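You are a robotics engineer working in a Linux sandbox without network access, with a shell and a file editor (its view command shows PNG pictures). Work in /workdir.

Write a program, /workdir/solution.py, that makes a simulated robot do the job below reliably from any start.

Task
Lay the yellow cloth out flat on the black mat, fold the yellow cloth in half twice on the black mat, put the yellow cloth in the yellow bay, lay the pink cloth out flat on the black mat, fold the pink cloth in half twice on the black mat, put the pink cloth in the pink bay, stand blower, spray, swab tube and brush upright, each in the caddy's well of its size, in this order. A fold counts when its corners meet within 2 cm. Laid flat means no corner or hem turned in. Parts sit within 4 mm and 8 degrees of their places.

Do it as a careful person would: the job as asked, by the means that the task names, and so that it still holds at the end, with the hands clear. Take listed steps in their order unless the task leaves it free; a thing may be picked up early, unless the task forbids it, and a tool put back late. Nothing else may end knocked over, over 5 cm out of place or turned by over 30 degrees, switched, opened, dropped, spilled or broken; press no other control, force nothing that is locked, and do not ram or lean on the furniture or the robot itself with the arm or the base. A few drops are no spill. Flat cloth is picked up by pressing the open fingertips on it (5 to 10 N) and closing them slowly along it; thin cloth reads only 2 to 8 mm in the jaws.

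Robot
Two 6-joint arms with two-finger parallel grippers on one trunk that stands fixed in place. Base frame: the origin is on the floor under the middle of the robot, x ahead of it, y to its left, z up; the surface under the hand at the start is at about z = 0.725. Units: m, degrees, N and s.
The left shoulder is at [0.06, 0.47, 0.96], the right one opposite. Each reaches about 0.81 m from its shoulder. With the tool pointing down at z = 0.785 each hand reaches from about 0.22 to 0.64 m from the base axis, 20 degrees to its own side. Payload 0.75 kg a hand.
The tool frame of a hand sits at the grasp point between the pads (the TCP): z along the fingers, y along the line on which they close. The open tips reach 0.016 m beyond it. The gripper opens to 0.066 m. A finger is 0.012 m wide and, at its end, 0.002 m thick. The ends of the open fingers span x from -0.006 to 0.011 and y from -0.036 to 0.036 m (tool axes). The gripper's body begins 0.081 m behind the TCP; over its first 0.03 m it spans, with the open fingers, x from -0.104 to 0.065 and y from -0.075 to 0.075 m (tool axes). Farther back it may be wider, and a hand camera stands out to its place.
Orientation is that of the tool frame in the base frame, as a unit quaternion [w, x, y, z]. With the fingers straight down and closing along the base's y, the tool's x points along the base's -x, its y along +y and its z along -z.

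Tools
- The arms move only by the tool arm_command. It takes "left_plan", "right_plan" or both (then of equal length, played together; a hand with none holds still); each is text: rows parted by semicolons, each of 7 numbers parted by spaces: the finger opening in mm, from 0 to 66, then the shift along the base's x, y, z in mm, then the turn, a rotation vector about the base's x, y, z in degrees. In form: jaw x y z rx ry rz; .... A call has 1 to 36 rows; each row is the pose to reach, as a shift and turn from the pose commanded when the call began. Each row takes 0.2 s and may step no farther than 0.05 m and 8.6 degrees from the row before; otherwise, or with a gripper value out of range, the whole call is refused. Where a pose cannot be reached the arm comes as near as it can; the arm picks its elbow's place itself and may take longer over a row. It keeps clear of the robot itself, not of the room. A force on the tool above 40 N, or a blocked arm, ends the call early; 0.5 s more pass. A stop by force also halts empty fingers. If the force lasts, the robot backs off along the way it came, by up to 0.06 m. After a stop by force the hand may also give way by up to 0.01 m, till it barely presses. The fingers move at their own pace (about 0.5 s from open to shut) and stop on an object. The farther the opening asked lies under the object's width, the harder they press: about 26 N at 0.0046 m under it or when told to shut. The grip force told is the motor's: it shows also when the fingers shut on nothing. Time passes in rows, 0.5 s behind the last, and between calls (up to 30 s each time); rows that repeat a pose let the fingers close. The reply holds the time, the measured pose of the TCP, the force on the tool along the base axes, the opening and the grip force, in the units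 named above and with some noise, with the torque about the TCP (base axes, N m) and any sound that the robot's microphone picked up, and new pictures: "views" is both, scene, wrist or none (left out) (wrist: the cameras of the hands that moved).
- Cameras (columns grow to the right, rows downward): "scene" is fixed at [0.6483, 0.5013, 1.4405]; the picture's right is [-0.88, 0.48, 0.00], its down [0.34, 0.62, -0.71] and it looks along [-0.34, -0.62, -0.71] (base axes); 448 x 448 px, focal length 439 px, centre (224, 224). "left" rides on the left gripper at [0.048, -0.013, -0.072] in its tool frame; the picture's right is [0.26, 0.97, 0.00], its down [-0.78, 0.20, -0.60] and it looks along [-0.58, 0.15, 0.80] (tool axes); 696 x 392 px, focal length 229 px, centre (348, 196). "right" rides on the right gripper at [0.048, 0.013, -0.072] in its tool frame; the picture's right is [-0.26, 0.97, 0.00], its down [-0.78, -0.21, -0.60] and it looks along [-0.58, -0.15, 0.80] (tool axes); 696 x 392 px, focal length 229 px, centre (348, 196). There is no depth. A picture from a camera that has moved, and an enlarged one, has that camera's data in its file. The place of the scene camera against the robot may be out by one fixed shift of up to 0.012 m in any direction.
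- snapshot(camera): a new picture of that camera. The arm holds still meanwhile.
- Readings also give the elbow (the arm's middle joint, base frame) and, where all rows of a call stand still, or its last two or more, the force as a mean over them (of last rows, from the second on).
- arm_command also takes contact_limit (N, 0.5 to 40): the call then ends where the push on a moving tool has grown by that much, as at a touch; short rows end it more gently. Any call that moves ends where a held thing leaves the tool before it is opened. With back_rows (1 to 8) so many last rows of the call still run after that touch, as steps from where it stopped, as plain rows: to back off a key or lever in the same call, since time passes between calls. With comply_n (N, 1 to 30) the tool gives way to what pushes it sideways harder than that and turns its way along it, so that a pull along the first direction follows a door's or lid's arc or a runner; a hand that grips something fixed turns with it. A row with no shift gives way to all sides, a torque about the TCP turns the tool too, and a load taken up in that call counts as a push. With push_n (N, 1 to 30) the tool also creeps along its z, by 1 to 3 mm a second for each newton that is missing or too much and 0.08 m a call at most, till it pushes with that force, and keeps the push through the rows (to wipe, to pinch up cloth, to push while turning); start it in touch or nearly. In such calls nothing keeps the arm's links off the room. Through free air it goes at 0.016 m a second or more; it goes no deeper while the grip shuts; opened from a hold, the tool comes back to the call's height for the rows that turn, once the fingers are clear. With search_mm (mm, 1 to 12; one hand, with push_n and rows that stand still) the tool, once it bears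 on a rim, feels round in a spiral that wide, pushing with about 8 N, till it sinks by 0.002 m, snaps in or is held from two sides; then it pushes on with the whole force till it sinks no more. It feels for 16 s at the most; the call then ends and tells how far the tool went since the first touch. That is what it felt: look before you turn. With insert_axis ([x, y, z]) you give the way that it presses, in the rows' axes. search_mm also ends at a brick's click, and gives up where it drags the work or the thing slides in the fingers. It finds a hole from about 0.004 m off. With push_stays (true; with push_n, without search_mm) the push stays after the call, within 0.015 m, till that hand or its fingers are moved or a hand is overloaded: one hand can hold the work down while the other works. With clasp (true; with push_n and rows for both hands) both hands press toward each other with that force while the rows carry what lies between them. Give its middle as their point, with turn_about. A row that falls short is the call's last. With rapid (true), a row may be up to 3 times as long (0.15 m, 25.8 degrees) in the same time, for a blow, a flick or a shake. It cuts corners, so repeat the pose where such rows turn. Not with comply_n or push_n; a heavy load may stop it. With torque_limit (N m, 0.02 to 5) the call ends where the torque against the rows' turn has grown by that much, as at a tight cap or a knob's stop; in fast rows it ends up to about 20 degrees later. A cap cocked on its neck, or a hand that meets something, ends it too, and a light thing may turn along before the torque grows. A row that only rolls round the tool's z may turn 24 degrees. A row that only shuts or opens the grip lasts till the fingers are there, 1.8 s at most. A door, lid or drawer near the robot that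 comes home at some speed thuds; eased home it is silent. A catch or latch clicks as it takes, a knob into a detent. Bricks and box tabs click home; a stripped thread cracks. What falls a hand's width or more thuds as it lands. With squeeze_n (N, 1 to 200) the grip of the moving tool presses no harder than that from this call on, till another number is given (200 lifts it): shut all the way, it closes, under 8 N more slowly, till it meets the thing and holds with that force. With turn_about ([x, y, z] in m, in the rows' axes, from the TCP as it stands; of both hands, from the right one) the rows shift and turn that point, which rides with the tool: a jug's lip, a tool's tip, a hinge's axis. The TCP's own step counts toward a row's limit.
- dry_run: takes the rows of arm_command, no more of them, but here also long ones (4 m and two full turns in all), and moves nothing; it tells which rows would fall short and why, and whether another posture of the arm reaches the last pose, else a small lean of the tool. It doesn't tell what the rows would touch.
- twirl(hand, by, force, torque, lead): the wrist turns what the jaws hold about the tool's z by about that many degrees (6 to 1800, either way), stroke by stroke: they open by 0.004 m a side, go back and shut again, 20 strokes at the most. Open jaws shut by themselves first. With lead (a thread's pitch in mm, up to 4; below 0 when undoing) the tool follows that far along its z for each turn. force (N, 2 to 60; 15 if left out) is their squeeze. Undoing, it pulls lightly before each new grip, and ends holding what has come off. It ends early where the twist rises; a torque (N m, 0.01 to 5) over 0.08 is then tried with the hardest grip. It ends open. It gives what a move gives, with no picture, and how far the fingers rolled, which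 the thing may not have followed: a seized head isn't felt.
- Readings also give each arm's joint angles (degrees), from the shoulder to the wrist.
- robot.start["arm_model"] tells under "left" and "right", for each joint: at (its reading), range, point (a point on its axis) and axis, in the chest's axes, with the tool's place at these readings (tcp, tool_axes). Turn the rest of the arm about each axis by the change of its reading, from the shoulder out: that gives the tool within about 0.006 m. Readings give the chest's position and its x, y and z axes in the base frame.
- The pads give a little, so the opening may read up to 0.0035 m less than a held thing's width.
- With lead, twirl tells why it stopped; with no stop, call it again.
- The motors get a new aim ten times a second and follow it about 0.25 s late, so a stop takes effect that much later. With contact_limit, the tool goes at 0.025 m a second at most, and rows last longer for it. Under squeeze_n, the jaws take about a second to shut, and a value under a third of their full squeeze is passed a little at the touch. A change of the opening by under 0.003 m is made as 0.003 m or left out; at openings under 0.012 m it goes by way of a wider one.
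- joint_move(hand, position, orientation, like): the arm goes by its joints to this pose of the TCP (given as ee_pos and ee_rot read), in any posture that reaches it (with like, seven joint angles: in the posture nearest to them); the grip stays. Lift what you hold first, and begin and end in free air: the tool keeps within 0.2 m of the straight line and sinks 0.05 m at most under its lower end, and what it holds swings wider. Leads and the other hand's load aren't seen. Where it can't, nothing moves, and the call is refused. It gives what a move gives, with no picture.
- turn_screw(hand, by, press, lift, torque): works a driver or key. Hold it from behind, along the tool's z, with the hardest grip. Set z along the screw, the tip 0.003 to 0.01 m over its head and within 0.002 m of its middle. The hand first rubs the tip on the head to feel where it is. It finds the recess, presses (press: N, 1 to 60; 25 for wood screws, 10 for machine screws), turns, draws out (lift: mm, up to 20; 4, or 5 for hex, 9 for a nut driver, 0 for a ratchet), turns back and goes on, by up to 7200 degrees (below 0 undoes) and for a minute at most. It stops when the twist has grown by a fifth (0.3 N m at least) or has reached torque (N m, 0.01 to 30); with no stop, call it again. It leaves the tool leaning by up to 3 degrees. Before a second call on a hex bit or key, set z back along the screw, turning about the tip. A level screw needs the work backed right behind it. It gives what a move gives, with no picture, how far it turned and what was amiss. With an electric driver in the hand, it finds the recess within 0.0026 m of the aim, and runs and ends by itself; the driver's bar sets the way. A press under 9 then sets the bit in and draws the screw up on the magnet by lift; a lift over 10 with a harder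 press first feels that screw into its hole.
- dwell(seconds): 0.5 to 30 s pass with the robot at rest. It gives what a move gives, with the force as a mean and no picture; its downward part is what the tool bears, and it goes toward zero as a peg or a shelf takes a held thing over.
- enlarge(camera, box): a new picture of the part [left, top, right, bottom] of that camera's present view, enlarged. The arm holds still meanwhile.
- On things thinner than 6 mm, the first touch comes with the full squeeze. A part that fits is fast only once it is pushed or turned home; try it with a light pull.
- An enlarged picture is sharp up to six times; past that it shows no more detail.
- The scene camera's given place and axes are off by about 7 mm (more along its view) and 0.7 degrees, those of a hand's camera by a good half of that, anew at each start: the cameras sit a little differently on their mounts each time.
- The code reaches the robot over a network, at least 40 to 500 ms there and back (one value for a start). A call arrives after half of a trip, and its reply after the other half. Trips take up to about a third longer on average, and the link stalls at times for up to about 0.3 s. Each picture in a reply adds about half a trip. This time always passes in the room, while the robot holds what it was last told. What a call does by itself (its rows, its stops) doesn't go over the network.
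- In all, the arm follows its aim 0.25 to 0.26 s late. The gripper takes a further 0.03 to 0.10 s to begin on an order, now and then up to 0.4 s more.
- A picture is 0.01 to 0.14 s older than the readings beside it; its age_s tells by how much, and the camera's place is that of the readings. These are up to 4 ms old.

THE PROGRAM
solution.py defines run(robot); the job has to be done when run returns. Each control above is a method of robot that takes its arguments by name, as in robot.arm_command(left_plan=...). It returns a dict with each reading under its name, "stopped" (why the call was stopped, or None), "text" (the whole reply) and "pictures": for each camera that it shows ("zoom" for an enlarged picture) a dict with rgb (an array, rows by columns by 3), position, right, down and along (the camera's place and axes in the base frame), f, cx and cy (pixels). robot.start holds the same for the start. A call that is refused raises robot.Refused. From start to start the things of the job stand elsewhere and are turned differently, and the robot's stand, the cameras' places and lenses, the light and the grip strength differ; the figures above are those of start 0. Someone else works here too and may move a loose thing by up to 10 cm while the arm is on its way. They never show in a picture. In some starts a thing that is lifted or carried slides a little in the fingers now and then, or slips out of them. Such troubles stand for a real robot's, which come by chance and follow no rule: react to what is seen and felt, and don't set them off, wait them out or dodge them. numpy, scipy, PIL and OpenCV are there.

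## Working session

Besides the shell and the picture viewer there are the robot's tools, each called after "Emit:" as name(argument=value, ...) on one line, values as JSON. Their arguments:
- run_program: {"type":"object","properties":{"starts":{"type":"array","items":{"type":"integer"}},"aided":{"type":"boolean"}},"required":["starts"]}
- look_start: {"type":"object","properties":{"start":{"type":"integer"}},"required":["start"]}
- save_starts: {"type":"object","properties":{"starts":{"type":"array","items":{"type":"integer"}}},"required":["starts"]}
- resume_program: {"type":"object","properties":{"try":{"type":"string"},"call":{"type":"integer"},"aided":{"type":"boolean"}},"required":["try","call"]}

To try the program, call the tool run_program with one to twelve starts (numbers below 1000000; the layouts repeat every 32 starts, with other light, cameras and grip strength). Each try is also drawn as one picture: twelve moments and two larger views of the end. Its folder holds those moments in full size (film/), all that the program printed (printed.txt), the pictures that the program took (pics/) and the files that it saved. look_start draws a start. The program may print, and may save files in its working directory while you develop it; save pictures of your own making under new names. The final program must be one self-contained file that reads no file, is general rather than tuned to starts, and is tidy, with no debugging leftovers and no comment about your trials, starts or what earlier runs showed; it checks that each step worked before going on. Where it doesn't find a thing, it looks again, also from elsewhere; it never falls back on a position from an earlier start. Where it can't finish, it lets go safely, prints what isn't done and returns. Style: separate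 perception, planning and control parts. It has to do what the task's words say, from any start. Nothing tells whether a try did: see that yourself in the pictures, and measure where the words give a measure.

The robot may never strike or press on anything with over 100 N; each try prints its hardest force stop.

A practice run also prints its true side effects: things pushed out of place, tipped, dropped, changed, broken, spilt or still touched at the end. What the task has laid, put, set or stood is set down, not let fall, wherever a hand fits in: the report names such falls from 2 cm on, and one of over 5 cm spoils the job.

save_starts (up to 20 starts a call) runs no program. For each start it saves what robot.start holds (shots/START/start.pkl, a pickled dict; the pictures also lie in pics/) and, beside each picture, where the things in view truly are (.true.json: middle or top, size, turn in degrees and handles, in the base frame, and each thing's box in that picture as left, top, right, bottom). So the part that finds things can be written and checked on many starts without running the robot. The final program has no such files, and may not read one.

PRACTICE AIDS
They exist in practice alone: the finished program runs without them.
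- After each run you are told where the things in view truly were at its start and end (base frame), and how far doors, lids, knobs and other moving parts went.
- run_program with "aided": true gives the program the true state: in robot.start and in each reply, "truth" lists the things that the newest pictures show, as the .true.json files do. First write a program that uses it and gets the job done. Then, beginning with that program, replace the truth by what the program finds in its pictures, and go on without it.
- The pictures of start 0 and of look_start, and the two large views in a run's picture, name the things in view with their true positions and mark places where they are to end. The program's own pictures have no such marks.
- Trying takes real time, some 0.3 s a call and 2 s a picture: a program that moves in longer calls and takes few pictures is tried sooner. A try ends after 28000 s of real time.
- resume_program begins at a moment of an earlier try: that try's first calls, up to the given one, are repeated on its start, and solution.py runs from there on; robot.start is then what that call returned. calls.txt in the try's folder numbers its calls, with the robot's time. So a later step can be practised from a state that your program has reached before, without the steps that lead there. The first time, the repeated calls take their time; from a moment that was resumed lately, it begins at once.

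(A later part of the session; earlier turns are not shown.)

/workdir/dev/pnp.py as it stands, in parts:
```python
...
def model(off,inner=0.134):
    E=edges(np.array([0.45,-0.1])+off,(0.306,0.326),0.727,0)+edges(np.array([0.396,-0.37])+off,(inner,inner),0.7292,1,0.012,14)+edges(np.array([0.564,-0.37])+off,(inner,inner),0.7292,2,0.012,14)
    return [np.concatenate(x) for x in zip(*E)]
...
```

```bash
mkdir -p /workdir/src; cd /workdir; cat > src/a_geometry.py <<'E'
"""Lays out, folds and stows two cloths, then stands four tools in the caddy's wells.

Parts: geometry and kinematics, perception, planning, control, and the job itself.
All places are in the base frame (m), corrected by a calibration that the program
makes at the start from the outlines of the mat and the bays.
"""
import itertools
from dataclasses import dataclass, field

import cv2
import numpy as np
from scipy import ndimage
from scipy.optimize import least_squares
from scipy.spatial.transform import Rotation

HANDS = ("left", "right")

# Sizes of the things of the job.
TABLE_Z = 0.725
MAT_Z = 0.727
MAT_SIZE = np.array([0.3085, 0.3285])
BAY_Z = 0.7295
BAY_PITCH = 0.168
BAY_FRAME_INSIDE = 0.135

# Sizes of the gripper.
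TIP_REACH = 0.016
FULL_OPEN = 66.0


# --------------------------------------------------------------------------------------
# Geometry and kinematics
# --------------------------------------------------------------------------------------
UP = np.array([0.0, 0.0, 1.0])


def norm(v):
    return float(np.linalg.norm(v))


def unit(v):
    v = np.asarray(v, float)
    return v / max(norm(v), 1e-12)


def at_height(xy, z):
    return np.array([xy[0], xy[1], z], float)


def heading(v):
    return float(np.degrees(np.arctan2(v[1], v[0])))


def direction(degrees):
    return np.array([np.cos(np.radians(degrees)), np.sin(np.radians(degrees))])


def left_of(v):
    return np.array([-v[1], v[0]])


def wrap(degrees, period=360.0):
    return (degrees + period / 2) % period - period / 2


def turn(vector):
    """Rotation matrix of a rotation vector in radians."""
    return cv2.Rodrigues(np.asarray(vector, float))[0]


def turn_vector(matrix):
    return Rotation.from_matrix(matrix).as_rotvec()


def about_z(degrees):
    return turn([0, 0, np.radians(degrees)])


def about_y(degrees):
    return turn([0, np.radians(degrees), 0])


def tool_axes(yaw, lean=0.0, lean_toward=None):
    """Fingers down, the camera looking toward heading `yaw`, the fingers closing across
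    it; the tips then lean by `lean` degrees toward that heading or another one."""
    toward = yaw if lean_toward is None else lean_toward
    return about_z(toward) @ about_y(-lean) @ about_z(yaw - toward) @ about_y(180)


@dataclass
class Pose:
    p: np.ndarray
    R: np.ndarray

    def __matmul__(self, other):
        return Pose(self.p + self.R @ other.p, self.R @ other.R)

    def inverse(self):
        return Pose(-self.R.T @ self.p, self.R.T)

    def apply(self, points):
        return np.asarray(points) @ self.R.T + self.p

    def shifted(self, shift):
        return Pose(self.p + shift, self.R)

    def toward(self, other, share):
        spin = turn_vector(other.R @ self.R.T)
        return Pose(self.p + share * (other.p - self.p), turn(share * spin) @ self.R)

    def angle_to(self, other):
        return float(np.degrees(norm(turn_vector(other.R @ self.R.T))))

    @property
    def tip(self):
        return self.p + TIP_REACH * self.R[:, 2]


def tip_pose(tip, axes):
    """The tool pose that puts the fingertips at `tip`."""
    return Pose(np.asarray(tip, float) - TIP_REACH * axes[:, 2], axes)


def flat_pose(x, y, yaw):
    """A frame that lies in the table's plane (yaw in radians)."""
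    return Pose(np.array([x, y, 0.0]), turn([0, 0, yaw]))


class Kinematics:
    """One arm: a base turn, a shoulder and an elbow in one plane, and a spherical wrist."""

    MOVING = [0, 1, 3, 4, 5, 6]

    def __init__(self, model, chest):
        at = np.radians(model["at"])[self.MOVING]
        points = np.array(model["point"])[self.MOVING] + chest
        self.limits = np.radians(model["range"])[self.MOVING]
        self.shoulder, elbow, wrist = points[1], points[2], points[4]
        self.upper, self.fore = norm(elbow - self.shoulder), norm(wrist - elbow)
        self.hand = norm(np.array(model["tcp"]) + chest - wrist)
        self.bend = np.arccos(unit(elbow - self.shoulder)[2]) - at[1]
        self.sense = np.sign(model["axis"][0][2])

    def forward(self, q):
        base = turn([0, 0, self.sense * q[0]])
        fore = base @ turn([0, q[1] + q[2], 0])
        axes = fore @ turn([0, 0, self.sense * q[3]]) @ turn([0, q[4], 0]) @ turn([0, 0, self.sense * q[5]])
        upper = base @ [np.sin(q[1] + self.bend), 0, np.cos(q[1] + self.bend)]
        return Pose(self.shoulder + self.upper * upper + self.fore * fore[:, 2] + self.hand * axes[:, 2], axes)

    def inverse(self, pose):
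        """Joint angles with the elbow up, and the length that the arm has to spare."""
        reach = pose.p - self.hand * pose.R[:, 2] - self.shoulder
        span, swing = norm(reach), np.arctan2(reach[1], reach[0])
        inner = np.arccos(np.clip((self.upper ** 2 + span ** 2 - self.fore ** 2) / (2 * self.upper * span), -1, 1))
        outer = np.arccos(np.clip((self.fore ** 2 + span ** 2 - self.upper ** 2) / (2 * self.fore * span), -1, 1))
        slope = np.arccos(reach[2] / span)
        wrist = (turn([0, 0, swing]) @ turn([0, slope + outer, 0])).T @ pose.R
        side = 1.0 if wrist[0, 2] >= 0 else -1.0
        roll = np.arctan2(side * wrist[1, 2], side * wrist[0, 2])
        pitch = side * np.arccos(np.clip(wrist[2, 2], -1, 1))
        spin = np.arctan2(side * wrist[2, 1], -side * wrist[2, 0])
        shoulder = slope - inner - self.bend
        q = np.array([self.sense * swing, shoulder, slope + outer - shoulder, self.sense * roll, pitch, self.sense * spin])
        lowest = min(slope, self.limits[1, 1] + self.bend)
        elbow = self.upper * np.array([np.sin(lowest), np.cos(lowest)])
        return q, self.fore - norm(np.array([np.hypot(*reach[:2]), reach[2]]) - elbow)

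    def reaches(self, pose, spare=0.012):
        """Whether the pose is in reach, away from the joints' ends and a straight wrist."""
        q, left_over = self.inverse(pose)
        margin = np.radians([5, 0, 5, 100, 5, 12])
        inside = np.all(q >= self.limits[:, 0] + margin) and np.all(q <= self.limits[:, 1] - margin)
        return bool(left_over >= spare and inside and q[4] > np.radians(12))
E
cat > src/b_perception.py <<'E'


# --------------------------------------------------------------------------------------
# Perception: cameras and calibration
# --------------------------------------------------------------------------------------
class Calibration:
    """What is amiss in the readings: for each arm its joints' zeros, its stand and its
    camera's mount; for the scene camera its mount; and the places of mat and caddy."""

    SPREAD = {"joints": np.radians([1.5, 1, 1, 3, 2, 2]), "stand": [0.002] * 3,
              "mount": [0.005] * 3 + [0.007] * 3, "scene": [0.012] * 3 + [0.015] * 3, "place": [0.2, 0.2, 0.5]}

    def __init__(self, kinematics):
        self.kinematics = kinematics
        self.values = {(hand, part): np.zeros(len(self.SPREAD[part]))
                       for hand in HANDS for part in ("joints", "stand", "mount")}
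        self.values["scene", "scene"] = np.zeros(6)

    def correction(self, hand, q):
        """The motion that takes a pose as read at these joint angles to the true one."""
        arm = self.kinematics[hand]
        true = arm.forward(q + self.values[hand, "joints"]).shifted(self.values[hand, "stand"])
        return true @ arm.forward(q).inverse()

    def as_read(self, hand, pose):
        """The pose that the arm reads when its tool is truly at `pose`."""
        q, _ = self.kinematics[hand].inverse(pose.shifted(-self.values[hand, "stand"]))
        return self.correction(hand, q - self.values[hand, "joints"]).inverse() @ pose

    def mount(self, camera):
        error = self.values[camera, "scene" if camera == "scene" else "mount"]
        return Pose(error[:3], turn(error[3:]))

    def place(self, thing):
        return flat_pose(*self.values[thing, "place"])


class View:
    """A picture with its camera's calibrated pose (x right, y down, z along the view)."""

    def __init__(self, picture, camera, calibration, reading):
        self.rgb, self.camera, self.calibration = picture["rgb"], camera, calibration
        self.f, self.centre = picture["f"], np.array([picture["cx"], picture["cy"]]) - 0.5
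        axes = np.stack([picture["right"], picture["down"], picture["along"]], axis=1)
        self.as_read = Pose(np.array(picture["position"], float), Rotation.from_matrix(axes).as_matrix())
        if camera != "scene":
            self.joints, self.opening = joint_angles(reading, camera), reading[camera + "_width"]
            self.in_tool = read_pose(reading, camera).inverse() @ self.as_read
        self.update()

    def update(self):
        self.pose = self.as_read @ self.calibration.mount(self.camera)
        if self.camera != "scene":
            self.pose = self.calibration.correction(self.camera, self.joints) @ self.pose

    def project(self, points, pose=None):
        """Pixels and depths of points."""
        pose = pose or self.pose
        local = (np.asarray(points) - pose.p) @ pose.R
        return self.centre + self.f * local[..., :2] / np.maximum(local[..., 2:], 1e-3), local[..., 2]

    def rays(self, pixels):
        flat = (np.asarray(pixels, float) - self.centre) / self.f
        return np.concatenate([flat, np.ones_like(flat[..., :1])], axis=-1) @ self.pose.R.T

    def on_level(self, pixels, z):
        rays = self.rays(pixels)
        return self.pose.p + rays * (z - self.pose.p[2]) / np.minimum(rays[..., 2:], -1e-3)

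    def free(self, margin=4):
        """Mask of the pixels that the hand's own fingers do not cover."""
        covered = np.zeros(self.rgb.shape[:2], np.uint8)
        if self.camera != "scene":
            camera = self.in_tool @ self.calibration.mount(self.camera)
            for side in (-1, 1):
                for section in zip(FINGER_SECTIONS, FINGER_SECTIONS[1:]):
                    corners = np.array([(x, side * (self.opening / 2 + y), z) for z, xs, ys in section
                                        for x in xs for y in ys])
                    shares = np.linspace(0, 1, 9)[:, None, None, None]
                    pixels, depth = self.project((corners[:, None] * shares + corners * (1 - shares)).reshape(-1, 3), camera)
                    if (depth > 0.004).any():
                        cv2.fillConvexPoly(covered, cv2.convexHull(pixels[depth > 0.004].astype(np.int32)), 1)
            covered = cv2.dilate(covered, cv2.getStructuringElement(cv2.MORPH_ELLIPSE, (2 * margin + 1,) * 2))
        return covered == 0


# Cross-sections of a finger: z, the span in x and the span outward from its pad (tool axes).
FINGER_SECTIONS = [(0.0165, (-0.0065, 0.0065), (0.0, 0.003)), (-0.045, (-0.020, 0.019), (0.0, 0.026)),
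                   (-0.052, (-0.03, 0.021), (0.0, 0.036)), (-0.081, (-0.06, 0.021), (0.0, 0.042))]


def joint_angles(reading, hand):
    return np.radians(reading[hand + "_joint angles"])[Kinematics.MOVING]


def read_pose(reading, hand):
    w, x, y, z = reading[hand + "_ee_rot"]
    return Pose(np.array(reading[hand + "_ee_pos"], float), Rotation.from_quat([x, y, z, w]).as_matrix())


@dataclass
class Grid:
    """A plan of part of the table: rows run along the base's x, columns along its y."""

    low: np.ndarray
    high: np.ndarray
    step: float

    @property
    def shape(self):
        return tuple(np.ceil((np.asarray(self.high) - self.low) / self.step).astype(int))

    def places(self, cells):
        return self.low + np.asarray(cells, float) * self.step

    def cells(self, places):
        return (np.asarray(places)[..., :2] - self.low) / self.step

    def points(self, z):
        flat = self.places(np.moveaxis(np.indices(self.shape), 0, -1))
        return np.concatenate([flat, np.broadcast_to(z, self.shape)[..., None]], axis=-1)

    def sample(self, view, image, z, usable=None):
        """An image of the view as it would look from above, and where it is known."""
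        pixels, depth = view.project(self.points(z))
        pixels = pixels.astype(np.float32)
        usable = view.free() if usable is None else usable
        known = cv2.remap(usable.astype(np.uint8), pixels, None, cv2.INTER_NEAREST) > 0
        return cv2.remap(image, pixels, None, cv2.INTER_LINEAR, borderMode=cv2.BORDER_REPLICATE), known & (depth > 0.02)


def colour_strength(rgb, colour):
    """How strongly each pixel shows a colour: about 0 on grey, 0.3 and more on the colour."""
    r, g, b = np.moveaxis(cv2.GaussianBlur(rgb.astype(np.float32), (0, 0), 0.7), -1, 0)
    excess = {"yellow": np.minimum(g - b - 0.25 * r, 3 * (g - 0.55 * r)) * 0.7,
              "pink": np.minimum(r - g - 0.08 * r, 4 * (b - g) + 0.35 * r)}[colour]
    return excess / (np.maximum(np.maximum(r, g), b) + 15)


def brightness(rgb):
    return np.log(cv2.GaussianBlur(rgb.astype(np.float32).mean(axis=2), (0, 0), 0.7) + 10)


@dataclass
class Outline:
    """Points along straight edges of a thing, in its own frame, with the direction in
    which the named channel of the picture rises across them."""

    thing: str
    channel: str
    points: np.ndarray
    outward: np.ndarray


def square_outline(thing, channel, centre, size, z, count):
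    points, outward = [], []
    for axis, side in itertools.product((0, 1), (-1, 1)):
        normal, along = np.eye(3)[axis] * side, np.eye(3)[1 - axis]
        steps = np.linspace(-1, 1, count)[:, None] * (size[1 - axis] / 2 - 0.014)
        points.append(at_height(centre, z) + normal * size[axis] / 2 + steps * along)
        outward.append(np.tile(normal, (count, 1)))
    return Outline(thing, channel, np.concatenate(points), np.concatenate(outward))


BAY_CENTRES = {"yellow": np.array([-BAY_PITCH / 2, 0.0]), "pink": np.array([BAY_PITCH / 2, 0.0])}
OUTLINES = [square_outline("mat", "bright", (0, 0), MAT_SIZE, MAT_Z, 30)] + [
    square_outline("caddy", colour, centre, [BAY_FRAME_INSIDE] * 2, BAY_Z, 10) for colour, centre in BAY_CENTRES.items()]


def channel_of(rgb, name):
    return brightness(rgb) * 0.5 if name == "bright" else colour_strength(rgb, name)


def search_place(view, thing):
    """Rough place (x, y, yaw) of the mat or the caddy in one view, and the contrast of
    its outline there, by trying all places and turns."""
    grid = Grid(np.array([0.05, -0.9]), np.array([0.95, 0.5]), 0.005)
    outlines = [outline for outline in OUTLINES if outline.thing == thing]
    plans = []
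    for outline in outlines:
        plan, known = grid.sample(view, channel_of(view.rgb, outline.channel), outline.points[0, 2], view.free(20))
        plans.append(np.where(known, cv2.GaussianBlur(plan, (0, 0), 0.8), np.nan))
    best, pad = (0.0, None), 60
    plans = [np.pad(plan, pad, constant_values=np.nan) for plan in plans]
    rows, columns = grid.shape
    for yaw in np.radians(np.arange(-90, 90, 5) if thing == "mat" else np.arange(-180, 180, 5)):
        frame, total, count = flat_pose(0, 0, yaw), np.zeros(grid.shape, np.float32), 0
        for outline, plan in zip(outlines, plans):
            for point, outward in zip(outline.points[1::3], outline.outward[1::3]):
                outer, inner = (pad + np.round(frame.apply(point + outward * gap)[:2] / grid.step).astype(int)
                                for gap in (0.008, -0.016))
                rise = (plan[outer[0]:outer[0] + rows, outer[1]:outer[1] + columns]
                        - plan[inner[0]:inner[0] + rows, inner[1]:inner[1] + columns])
                total += np.clip(np.nan_to_num(rise), -0.3, 0.3)
                count += 1
        cell = np.unravel_index(total.argmax(), total.shape)
        if total[cell] / count > best[0]:
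            best = (float(total[cell] / count), np.array([*grid.places(cell), yaw]))
    return best


def match_edges(view, outline, reach):
    """Seeks each point's edge within `reach` pixels. Gives points, pixels and normals."""
    frame = view.calibration.place(outline.thing)
    pixels, depth = view.project(frame.apply(outline.points))
    along = view.project(frame.apply(outline.points + 1e-3 * np.cross(UP, outline.outward)))[0] - pixels
    across = view.project(frame.apply(outline.points + 1e-3 * outline.outward))[0] - pixels
    normals = along[:, ::-1] * [1, -1] / (np.linalg.norm(along, axis=1, keepdims=True) + 1e-9)
    normals *= np.sign((normals * across).sum(axis=1, keepdims=True))
    steps = np.arange(-reach - 2, reach + 2.01, 0.5)
    lines = np.moveaxis((pixels[:, None] + normals[:, None] * steps[:, None])[..., ::-1], -1, 0)
    usable = ndimage.map_coordinates(view.free(max(4, int(reach))).astype(np.uint8), lines, order=0) > 0
    values = ndimage.map_coordinates(channel_of(view.rgb, outline.channel), lines, order=1, mode="nearest")
    linear = np.exp(2 * values) if outline.channel == "bright" else values
    clear = usable[:, 4:] & usable[:, :-4]
    rise, strength = (np.where(clear, v[:, 4:] - v[:, :-4], 0.0) for v in (linear, values))
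    peak, row = np.clip(rise.argmax(axis=1), 1, rise.shape[1] - 2), np.arange(len(rise))
    before, top, after = (rise[row, peak + k] for k in (-1, 0, 1))
    good = (depth > 0.03) & (strength[row, peak] > 0.1) & (before > 0) & (after > 0) & (top >= np.maximum(before, after))
    offset = steps[2:-2][peak] + 0.25 * (before - after) / np.minimum(before - 2 * top + after, -1e-9)
    return outline.points[good], (pixels + normals * offset[:, None])[good], normals[good]


def fit_outlines(calibration, views, unknowns, reaches, outlines=OUTLINES):
    """Adjusts the named values so that the outlines fall on their edges in the views.
    Gives the number of edge points that then fit within a pixel."""
    outlines = [outline for outline in outlines if (outline.thing, "place") in calibration.values]
    spread = np.concatenate([calibration.SPREAD[part] for _, part in unknowns])
    expected = np.concatenate([calibration.values[key] * (key[1] == "place") for key in unknowns])
    ends = np.cumsum([len(calibration.values[key]) for key in unknowns])[:-1]

    def misses(scaled, matches):
        calibration.values.update(zip(unknowns, np.split(expected + scaled * spread, ends)))
        for view in views:
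            view.update()
        frames = {outline.thing: calibration.place(outline.thing) for outline in outlines}
        return np.concatenate([((view.project(frames[thing].apply(points))[0] - pixels) * normals).sum(axis=1)
                               for view, thing, points, pixels, normals in matches])

    scaled = (np.concatenate([calibration.values[key] for key in unknowns]) - expected) / spread
    for reach in reaches:
        for view in views:
            view.update()
        matches = [(view, outline.thing, *match_edges(view, outline, reach)) for view in views for outline in outlines]
        scale = max(reach / 5, 0.4)
        for _ in range(3):
            miss = misses(scaled, matches)
            weight = 1 / np.sqrt(1 + (miss / scale) ** 2) / max(scale, 1.0)
            slope = np.stack([(misses(scaled + 1e-4 * step, matches) - miss) / 1e-4 for step in np.eye(len(scaled))], axis=1)
            slope *= weight[:, None]
            scaled = scaled - np.linalg.solve(slope.T @ slope + np.eye(len(scaled)), slope.T @ (miss * weight) + scaled)
        miss = misses(scaled, matches)
    return int((np.abs(miss) < 1.0).sum())
E
cat > src/d_control.py <<'E'


# --------------------------------------------------------------------------------------
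# Control: the arms and the cameras
# --------------------------------------------------------------------------------------
ROW_TIME = 0.2


class Unfinished(Exception):
    """A step of the job cannot be done."""


class Rig:
    """Moves the hands to calibrated poses. It keeps track of the commanded pose, since the
    robot's rows count from there, and trims away what the soft joints lag behind it."""

    def __init__(self, robot):
        self.robot, self.reading = robot, robot.start
        chest = np.array(robot.start["chest position"])
        self.kinematics = {hand: Kinematics(robot.start["arm_model"][hand], chest) for hand in HANDS}
        self.calibration = Calibration(self.kinematics)
        self.commanded = {hand: read_pose(self.reading, hand) for hand in HANDS}
        self.aim = {hand: self.pose(hand) for hand in HANDS}
        self.trim = {hand: np.zeros(6) for hand in HANDS}
        self.jaw = {hand: 1000 * self.reading[hand + "_width"] for hand in HANDS}

    def pose(self, hand):
        """Where the tool truly is."""
        return self.calibration.correction(hand, joint_angles(self.reading, hand)) @ read_pose(self.reading, hand)

    def width(self, hand):
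        return self.reading[hand + "_width"]

    def force(self, hand):
        return np.array(self.reading.get(hand + "_mean force", self.reading[hand + "_ft_force"]))

    def command_for(self, hand, pose):
        read, trim = self.calibration.as_read(hand, pose), self.trim[hand]
        return Pose(read.p + trim[:3], turn(trim[3:]) @ read.R)

    def play(self, rows, **options):
        """Sends rows of (commanded pose, opening) for each hand. Gives why it stopped, if it did."""
        count = len(next(iter(rows.values())))
        for first in range(0, count, 36):
            plans = {}
            for hand, part in rows.items():
                origin = self.commanded[hand]
                numbers = [(jaw, *(1000 * (pose.p - origin.p)), *np.degrees(turn_vector(pose.R @ origin.R.T)))
                           for pose, jaw in part[first:first + 36]]
                plans[hand + "_plan"] = "; ".join(" ".join(f"{v:.3f}" for v in row) for row in numbers)
            self.reading = self.robot.arm_command(**plans, **options)
            for hand, part in rows.items():
                self.commanded[hand], self.jaw[hand] = part[first:first + 36][-1]
            if self.reading["stopped"]:
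                dbg("STOP", self.reading["stopped"], self.reading["text"][:300])  #dbg
                for hand in rows:
                    self.commanded[hand], self.aim[hand] = read_pose(self.reading, hand), self.pose(hand)
                    self.trim[hand] = np.zeros(6)
                return self.reading["stopped"]
        return None

    def follow(self, paths, speed=0.2, jaws=None, pause=0, **options):
        """Takes the hands together through their lists of poses, at `speed` at the most."""
        paths = {hand: path if isinstance(path, list) else [path] for hand, path in paths.items()}
        jaws = {**self.jaw, **(jaws or {})}
        rows = {hand: [] for hand in paths}
        last = {hand: self.commanded[hand] for hand in paths}
        for goals in zip(*paths.values()):
            goals = {hand: self.command_for(hand, goal) for hand, goal in zip(paths, goals)}
            steps = max(max(norm(goal.p - last[hand].p) / min(speed * ROW_TIME, 0.048), last[hand].angle_to(goal) / 8.2)
                        for hand, goal in goals.items())
            steps = max(int(np.ceil(steps - 1e-6)), 1)
            for hand, goal in goals.items():
                rows[hand] += [(last[hand].toward(goal, (k + 1) / steps), jaws[hand]) for k in range(steps)]
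            last = goals
        for hand, path in paths.items():
            rows[hand] += rows[hand][-1:] * pause
            self.aim[hand] = path[-1]
        return self.play(rows, **options)

    def miss(self, hand):
        """Shift and turn from where the tool is to where it was aimed."""
        pose, aim = self.pose(hand), self.aim[hand]
        return np.concatenate([aim.p - pose.p, turn_vector(aim.R @ pose.R.T)])

    def settle(self, hands, within=0.0015, tries=4, axes=(1, 1, 1)):
        """Trims the command till the tools rest at their aims. Gives whether they do."""
        weights = np.array([*axes, 1, 1, 1], float)
        for _ in range(tries):
            off = [hand for hand in hands if norm(self.miss(hand)[:3] * axes) > within
                   or norm(self.miss(hand)[3:]) > np.radians(1.5)]
            if not off:
                return True
            for hand in off:
                self.trim[hand] = np.clip(self.trim[hand] + 0.8 * weights * self.miss(hand), -TRIM_LIMIT, TRIM_LIMIT)
            if self.follow({hand: self.aim[hand] for hand in off}, pause=1):
                return False
        return all(norm(self.miss(hand)[:3] * axes) <= within for hand in hands)

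    def grip(self, jaws, rows=1, **options):
        """Changes the openings evenly over so many rows; the hands hold still."""
        return self.play({hand: [(self.commanded[hand], self.jaw[hand] + (jaw - self.jaw[hand]) * (k + 1) / rows)
                                 for k in range(rows)] for hand, jaw in jaws.items()}, **options)

    def look(self, camera, box=None):
        """A new view of a camera, or of the part `box` of its picture, enlarged."""
        if box is None:
            picture = self.robot.snapshot(camera=camera)["pictures"][camera]
        else:
            picture = self.robot.enlarge(camera=camera, box=[int(v) for v in box])["pictures"]["zoom"]
        return View(picture, camera, self.calibration, self.reading)


TRIM_LIMIT = np.array([0.025] * 3 + [0.06] * 3)
E
cat > dev/build.py <<'E'
"""build.py [exp file]: dev build keeps #dbg lines; 'final' strips them"""
import sys,glob,re
src=''.join(open(f).read() for f in sorted(glob.glob('/workdir/src/*.py')))
mode=sys.argv[1] if len(sys.argv)>1 else 'dev'
if mode=='final':
    out='\n'.join(l for l in src.split('\n') if not l.rstrip().endswith('#dbg'))
    open('/workdir/solution.py','w').write(out)
else:
    out=src+'\n\n'+open('/workdir/dev/dbg.py').read()
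    open('/workdir/dev/sol.py','w').write(out)
    if mode=='lib': sys.exit()
    if mode!='dev': out+='\n\n'+open(mode).read()
    out+='\n\nrun=wrap_run(run)\n'
    open('/workdir/solution.py','w').write(out)
E
cat > dev/dbg.py <<'E'
import pickle, time, os, traceback
np.set_printoptions(precision=4,suppress=True,linewidth=200)
_ST={'n':0,'log':[],'truth':{},'t':0,'img':0}
def dbg(*a):
    with open('dbg.txt','a') as f: print(f"[{_ST['n']} {_ST['t']:.0f}s]",*a,file=f)
def dimg(name,im):
    _ST['img']+=1
    os.makedirs('d',exist_ok=True); cv2.imwrite(f"d/{_ST['n']:03d}_{name}.png",im[...,::-1] if im.ndim==3 else im)
def dsave(name,obj):
    os.makedirs('d',exist_ok=True); pickle.dump(obj,open(f"d/{_ST['n']:03d}_{name}.pkl",'wb'))
def _truth(r):
    T=r.get('truth')
    if isinstance(T,dict): T=T.get('things',[])
    for t in T or []: _ST['truth'][t['name']]=t
def truth(n): return _ST['truth'].get(n)
class Tap:
    def __init__(s,robot): s._r=robot; s.start=robot.start; s.Refused=robot.Refused; _truth(robot.start)
    def __getattr__(s,n):
        f=getattr(s._r,n)
        def g(**k):
            t=time.time()
            try: r=f(**k)
            except Exception as e:
                _ST['n']+=1; dbg('REFUSED',n,e); raise
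            _ST['n']+=1; _ST['t']=r.get('time',_ST['t']); _truth(r)
            _ST['log'].append((_ST['n'],n,k,{a:b for a,b in r.items() if a!='pictures'},time.time()-t))
            return r
        return g
def checkpoint(obj,name=''):
    """state for resume_program"""
    rig=obj.rig if hasattr(obj,'rig') else obj
    robot=rig.robot; rig.robot=None
    os.makedirs('ck',exist_ok=True); pickle.dump((obj,_ST['n'],_ST['truth']),open(f"ck/{_ST['n']:03d}{name}.pkl",'wb')); rig.robot=robot
class _U(pickle.Unpickler):
    def find_class(s,m,n):
        if n in globals() and isinstance(globals()[n],type) and not m.startswith(('numpy','scipy','builtins')): return globals()[n]
        return super().find_class(m,n)
def dload(f): return _U(open(f,'rb')).load()
def restore(f,robot):
    obj,_ST['n'],T=dload(f); _ST['truth'].update(T); rig=obj.rig if hasattr(obj,'rig') else obj
    rig.robot=robot
    return obj
def wrap_run(f):
    def run(robot):
        import sys,types
        m=sys.modules.get(Pose.__module__)
        if m is None or getattr(m,'Pose',None) is not Pose:
            m=types.ModuleType(Pose.__module__); m.__dict__.update(globals()); sys.modules[Pose.__module__]=m
        t=time.time()
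        try: f(Tap(robot))
        except Exception:
            dbg(traceback.format_exc()); raise
        finally:
            dbg('real time %.0f cpu %.0f'%(time.time()-t,time.process_time())); pickle.dump(_ST['log'],open('log.pkl','wb'))
    return run
E
cat > dev/t1.py <<'E'
import sys; sys.path.insert(0,'dev')
from sol import *
st,log=pickle.load(open('runs/004_start0/log.pkl','rb'))
kin={h:Kinematics(st['arm_model'][h],np.array(st['chest position'])) for h in HANDS}
print(vars(kin['left']))
E=[]
for n,k,r,cmd in log:
    for h in HANDS:
        q=joint_angles(r,h); P=read_pose(r,h); F=kin[h].forward(q); q2,sp=kin[h].inverse(P)
        E.append([*(F.p-P.p)*1000,F.angle_to(P),np.degrees(abs(q2-q).max())])
print(np.mean(E,0),np.max(np.abs(E),0))
ims=[]
for run in('004_start0','004_start32'):
  st,log=pickle.load(open(f'runs/{run}/log.pkl','rb'))
  cal=Calibration(kin)
  for h in ('right','left'):
    V=[View(r['pictures'][h],h,cal,r) for n,k,r,cmd in log if h in r.get('pictures',{})]
    if h=='right':
        for th in('mat','caddy'):
            t=time.time(); s,pl=search_place(V[2],th); print(th,s,pl,time.time()-t); cal.values[th,'place']=pl
        V=[V[2]]+V[3:11]
    else: V=V[:9]
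    unk=[(h,'joints'),(h,'mount'),(h,'stand')]+([('mat','place'),('caddy','place')] if h=='right' else [])
    t=time.time()
    for i in (1,2,4,len(V)): n=fit_outlines(cal,V[:i],unk,(20,10,4) if i<9 else (10,4,2)); print(h,i,n)
    print(time.time()-t,{k:np.round(v*(57.3 if k[1]=='joints' else 1000),1) for k,v in cal.values.items() if k in unk})
    for v in (V[1],View(st['pictures'][h],h,cal,st)):
        im=(v.rgb.astype(float)**0.6*9).clip(0,255).astype(np.uint8); cs,_=cv2.findContours(v.free(0).astype(np.uint8),cv2.RETR_LIST,cv2.CHAIN_APPROX_NONE); cv2.drawContours(im,cs,-1,(255,0,0),1); ims.append(im)
cv2.imwrite('view/a.png',np.vstack([np.hstack(ims[i*2:i*2+2]) for i in range(4)])[...,::-1])
E
python3 dev/build.py lib; python3 dev/t1.py
```

```text
{'limits': array([[-3.0543,  3.0543],
       [-1.8151,  1.2217],
       [ 0.0349,  3.1067],
       [-3.0543,  3.0543],
       [-1.8326,  2.1991],
       [-3.0543,  3.0543]]), 'shoulder': array([0.0599, 0.47  , 0.9601]), 'upper': 0.3058844389634753, 'fore': 0.30001208308999827, 'hand': 0.19975867941093323, 'bend': np.float64(0.19590725305769563), 'sense': np.float64(-1.0)}
[-0.1361  0.0233  0.128   0.1191  0.1348] [0.549  0.4529 0.636  0.2307 0.8461]
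mat 0.13313080370426178 [ 0.425 -0.095  0.   ] 0.36385583877563477
caddy 0.1592077910900116 [ 0.455 -0.365  0.   ] 0.417452335357666
right 1 113
right 2 174
right 4 324
right 9 628
2.318467378616333 {('right', 'joints'): array([-0. ,  0.3, -0.3, -2.9, -0.5,  1.2]), ('right', 'stand'): array([0. , 0. , 0.7]), ('right', 'mount'): array([-1.9,  3.2,  9.6, -5.2, -1.8, -0. ]), ('mat', 'place'): array([ 459.3, -111.6,  -15.8]), ('caddy', 'place'): array([ 485.1, -381.5,  -14.4])}
left 1 109
left 2 180
left 4 352
left 9 773
2.3937885761260986 {('left', 'joints'): array([ 0.6,  0.3, -0.3, -0.4, -1.3, -1.8]), ('left', 'stand'): array([ 9.8, -4.5, -2.9]), ('left', 'mount'): array([ 2.6, -0.2, -3.8, 10.9, -1.1,  0.8])}
mat 0.16720756888389587 [ 0.445 -0.09   0.   ] 0.42508459091186523
caddy 0.16353830695152283 [ 0.465 -0.36   0.   ] 0.5635645389556885
right 1 122
right 2 200
right 4 426
right 9 867
2.4526124000549316 {('right', 'joints'): array([-0. ,  0.3, -0.4, -2.9, -0.5,  0.4]), ('right', 'stand'): array([ 0. , -0. ,  0.6]), ('right', 'mount'): array([ 2. , -4.9, -4.6, -3. ,  0.2,  0.1]), ('mat', 'place'): array([ 459.4, -110.4,  -16.5]), ('caddy', 'place'): array([ 485.5, -380.3,  -13.2])}
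left 1 111
left 2 181
left 4 348
left 9 713
2.2336349487304688 {('left', 'joints'): array([ 0.6,  0.1,  0. , -0.4, -1.4, -2.3]), ('left', 'stand'): array([10.9, -4.7, -2.9]), ('left', 'mount'): array([ 0.5, -0.7,  0.5,  3.1,  2.7,  3.5])}
```

View /workdir/view/a.png

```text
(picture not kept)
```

```bash
cd /workdir; python3 - <<'E'
import re
s=open('src/b_perception.py').read()
a=s.index('FINGER_SECTIONS = ['); b=s.index('def joint_angles')
s=s[:a]+'''FINGER_SECTIONS = [(0.0165, (-0.0065, 0.0065), (0.0, 0.003)), (-0.042, (-0.020, 0.019), (0.0, 0.022)),
                   (-0.048, (-0.03, 0.025), (0.0, 0.024)), (-0.060, (-0.04, 0.030), (0.0, 0.024)),
                   (-0.081, (-0.06, 0.030), (0.0, 0.024))]


'''+s[b:]
open('src/b_perception.py','w').write(s)
E
sed -i 's/^cv2.imwrite.*/cv2.imwrite("view\/a.png",cv2.resize(np.vstack([np.hstack(ims[i*2:i*2+2]) for i in range(4)])[...,::-1],None,fx=.6,fy=.6,interpolation=cv2.INTER_AREA))/' dev/t1.py
python3 dev/build.py lib; python3 dev/t1.py >/dev/null
```

```text
(no output)
```

View /workdir/view/a.png

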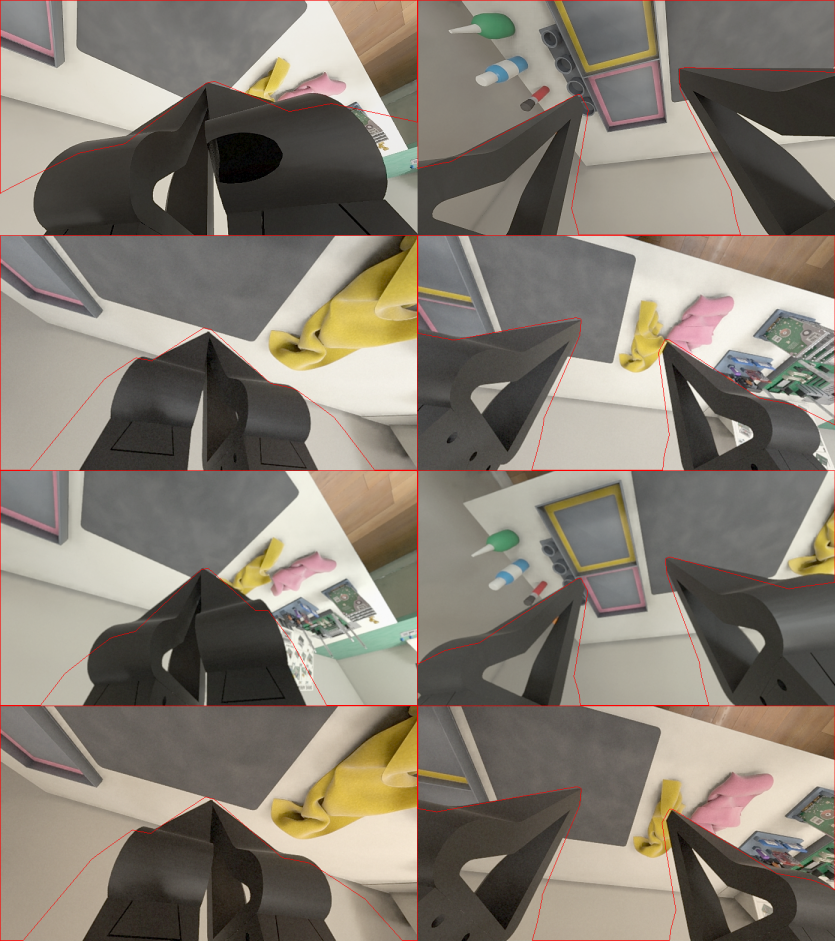

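```bash
cd /workdir; python3 - <<'E'
s=open('src/b_perception.py').read()
s=s.replace("(-0.048, (-0.03, 0.025), (0.0, 0.024)), (-0.060, (-0.04, 0.030), (0.0, 0.024)),\n                   (-0.081, (-0.06, 0.030), (0.0, 0.024))]","(-0.048, (-0.03, 0.026), (0.0, 0.024)), (-0.060, (-0.04, 0.033), (0.0, 0.024)),\n                   (-0.081, (-0.06, 0.033), (0.0, 0.024))]")
s=s.replace('''    def __init__(self, kinematics):
        self.kinematics = kinematics
''','''    def __init__(self, kinematics, start):
        self.kinematics = kinematics
        self.in_tool = {hand: read_pose(start, hand).inverse() @ camera_pose(start["pictures"][hand]) for hand in HANDS}
''')
s=s.replace('''        axes = np.stack([picture["right"], picture["down"], picture["along"]], axis=1)
        self.as_read = Pose(np.array(picture["position"], float), Rotation.from_matrix(axes).as_matrix())
''','''        self.as_read = camera_pose(picture)
''')
s=s.replace('''            self.in_tool = read_pose(reading, camera).inverse() @ self.as_read
''','')
s=s.replace("camera = self.in_tool @ self.calibration.mount(self.camera)","camera = self.calibration.camera_in_tool(self.camera)")
s=s.replace('''    def place(self, thing):''','''    def camera_in_tool(self, hand):
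        return self.in_tool[hand] @ self.mount(hand)

    def place(self, thing):''')
s=s.replace('''def read_pose(reading, hand):''','''def camera_pose(picture):
    axes = np.stack([picture["right"], picture["down"], picture["along"]], axis=1)
    return Pose(np.array(picture["position"], float), Rotation.from_matrix(axes).as_matrix())


def read_pose(reading, hand):''')
open('src/b_perception.py','w').write(s)
s=open('src/d_control.py').read()
s=s.replace("Calibration(self.kinematics)","Calibration(self.kinematics, robot.start)")
open('src/d_control.py','w').write(s)
E
cat > src/c_planning.py <<'E'


# --------------------------------------------------------------------------------------
# Planning: poses from which to look
# --------------------------------------------------------------------------------------
REST = {"left": Pose(np.array([0.33, 0.33, 1.02]), tool_axes(-25)), "right": Pose(np.array([0.35, -0.47, 1.02]), tool_axes(0))}


def radial(arm, place):
    """Heading from the arm's shoulder to a place."""
    return heading(np.asarray(place)[:2] - arm.shoulder[:2])


def within_reach(arm, pose):
    """The pose, drawn toward the shoulder as far as it takes to reach it."""
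    for _ in range(40):
        if arm.inverse(pose)[1] >= 0.015:
            break
        pose = pose.shifted(at_height(-0.01 * direction(radial(arm, pose.p)), 0.0))
    return pose


def calibration_poses(arm, target):
    """Poses that show the target with the arm's joints at well varied angles."""
    outward = radial(arm, target)
    table = [(0, 5, 0, 0.32), (40, 22, 90, 0.30), (-10, 25, 40, 0.20), (-50, 25, -30, 0.27), (-35, 25, -90, 0.31),
             (5, 22, -100, 0.21), (50, 12, -160, 0.27), (15, 28, 0, 0.33), (-30, 10, 150, 0.24)]
    poses = []
    for yaw, lean, toward, distance in table:
        axes = tool_axes(outward + yaw, lean, outward + toward)
        poses.append(within_reach(arm, Pose(at_height(target, TABLE_Z) - distance * axes[:, 2], axes)))
    return poses
E
cat > src/e_job.py <<'E'


# --------------------------------------------------------------------------------------
# The job: finding one's bearings
# --------------------------------------------------------------------------------------
def rest(rig, *hands):
    rig.follow({hand: REST[hand] for hand in hands})


def find_mat_and_caddy(rig):
    """Rough places of both, from as many viewpoints as it takes."""
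    found, arm = {}, rig.kinematics["right"]
    for spot in [(0.42, -0.2), (0.35, -0.05), (0.38, -0.4), (0.55, -0.25), (0.3, -0.25)]:
        pose = within_reach(arm, Pose(at_height(spot, 1.06), tool_axes(10)))
        rig.follow({"right": pose}, jaws={"right": 0}, pause=1)
        view = rig.look("right")
        for thing in ("mat", "caddy"):
            contrast, place = search_place(view, thing)
            dbg(thing, contrast, place)  #dbg
            if contrast > found.get(thing, (0.1,))[0]:
                found[thing] = (contrast, place)
        if len(found) == 2:
            return view, {thing: place for thing, (_, place) in found.items()}
    raise Unfinished("the mat and the caddy were not both found")


def calibrate(rig):
    """Fits both arms' errors and the places of mat and caddy to pictures from many poses."""
    calibration = rig.calibration
    rest(rig, "left")
    first, places = find_mat_and_caddy(rig)
    calibration.values.update({(thing, "place"): place for thing, place in places.items()})
    views, world = {"right": [first], "left": []}, [("mat", "place"), ("caddy", "place")]
    errors = {hand: [(hand, part) for part in ("joints", "mount", "stand")] for hand in HANDS}
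    for hand, share in (("right", 0.35), ("left", -0.15)):
        target = (1 - share) * places["mat"][:2] + share * places["caddy"][:2]
        for pose in calibration_poses(rig.kinematics[hand], target):
            rig.follow({hand: pose}, jaws={hand: 0}, pause=1)
            views[hand].append(rig.look(hand))
        rest(rig, hand)
        for count, reaches in ((1, (28, 14, 6)), (3, (20, 8)), (6, (14, 5)), (len(views[hand]), (10, 4))):
            fit_outlines(calibration, views[hand][:count], errors[hand] + world * (hand == "right"), reaches)
    fit_outlines(calibration, views["left"] + views["right"], errors["left"] + errors["right"] + world, (4, 2))
    for hand in HANDS:
        rig.aim[hand] = rig.pose(hand)
        fitting = fit_outlines(calibration, views[hand], errors[hand], (2,))
        dbg(hand, fitting, [np.round(calibration.values[k] * (57.3 if k[1] == "joints" else 1000), 1) for k in errors[hand] + world])  #dbg
        if fitting < 300:
            raise Unfinished(f"the {hand} camera could not be calibrated")
E
cat > dev/x1.py <<'E'
def run(robot):
    rig=Rig(robot); calibrate(rig); checkpoint(rig,'cal')
    for h,xy in (('right',(0.45,-0.2)),('left',(0.36,0.0))):
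        ax=tool_axes(radial(rig.kinematics[h],xy))
        rig.follow({h:tip_pose(at_height(xy,0.80),ax)},jaws={h:30}); dbg(rig.miss(h)*1000)
        dbg(rig.settle([h]),rig.miss(h)*1000,rig.trim[h]*1000)
        for z in [790,780,770,760,762,764,766,768,772,776,780,770,760,750,740,735,730,727,724,721,718,715,712,709,706,712,718,724,730,736,745,760]:
            rig.follow({h:tip_pose(at_height(xy,z/1000),ax)},pause=2)
            dbg(h,z,np.round(rig.pose(h).tip*1000,1),rig.force(h),np.round(np.degrees(rig.miss(h)[3:]),1))
        rest(rig,h)
E
python3 dev/build.py dev/x1.py
```

```text
(no output)
```

Emit:
run_program(starts=[0], aided=true)

```text
start 0: the program ran to its end; ended at 180 s after 114 calls; force stops 0; side effects: none; picture: runs/005_start0/film.png
truly, at the start (base frame, m): yellow cloth middle [0.483, 0.14, 0.74], its own corners [[0.381, 0.099, 0.726], [0.451, 0.147, 0.726], [0.557, 0.076, 0.727], [0.478, 0.23, 0.727]], 29% lying open; black mat top [0.45, -0.1, 0.727], turned -90.0 degrees; yellow bay top [0.396, -0.37, 0.729], turned -90.0 degrees; pink cloth middle [0.42, 0.263, 0.741], its own corners [[0.429, 0.337, 0.726], [0.504, 0.282, 0.726], [0.403, 0.32, 0.729], [0.329, 0.294, 0.726]], 27% lying open; pink bay top [0.564, -0.37, 0.729], turned -90.0 degrees; air blower middle [0.353, -0.566, 0.777], turned 75.0 degrees; screen spray middle [0.422, -0.59, 0.777], turned 162.0 degrees; swab tube middle [0.586, -0.548, 0.764], turned 168.0 degrees; dusting brush middle [0.493, -0.572, 0.769], turned -78.0 degrees; cleaning caddy middle [0.48, -0.396, 0.739], turned -90.0 degrees
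truly, at the end (base frame, m): yellow cloth middle [0.483, 0.14, 0.74], its own corners [[0.381, 0.099, 0.726], [0.451, 0.147, 0.726], [0.557, 0.076, 0.727], [0.478, 0.23, 0.727]], 29% lying open; black mat top [0.45, -0.1, 0.727], turned -90.0 degrees; yellow bay top [0.396, -0.37, 0.729], turned -90.0 degrees; pink cloth middle [0.42, 0.263, 0.741], its own corners [[0.429, 0.337, 0.726], [0.504, 0.282, 0.726], [0.403, 0.32, 0.729], [0.329, 0.294, 0.726]], 27% lying open; pink bay top [0.564, -0.37, 0.729], turned -90.0 degrees; air blower middle [0.353, -0.566, 0.777], turned 75.0 degrees; screen spray middle [0.422, -0.59, 0.777], turned 162.0 degrees; swab tube middle [0.586, -0.548, 0.764], turned 168.0 degrees; dusting brush middle [0.493, -0.572, 0.769], turned -78.0 degrees; cleaning caddy middle [0.48, -0.396, 0.739], turned -90.0 degrees
```

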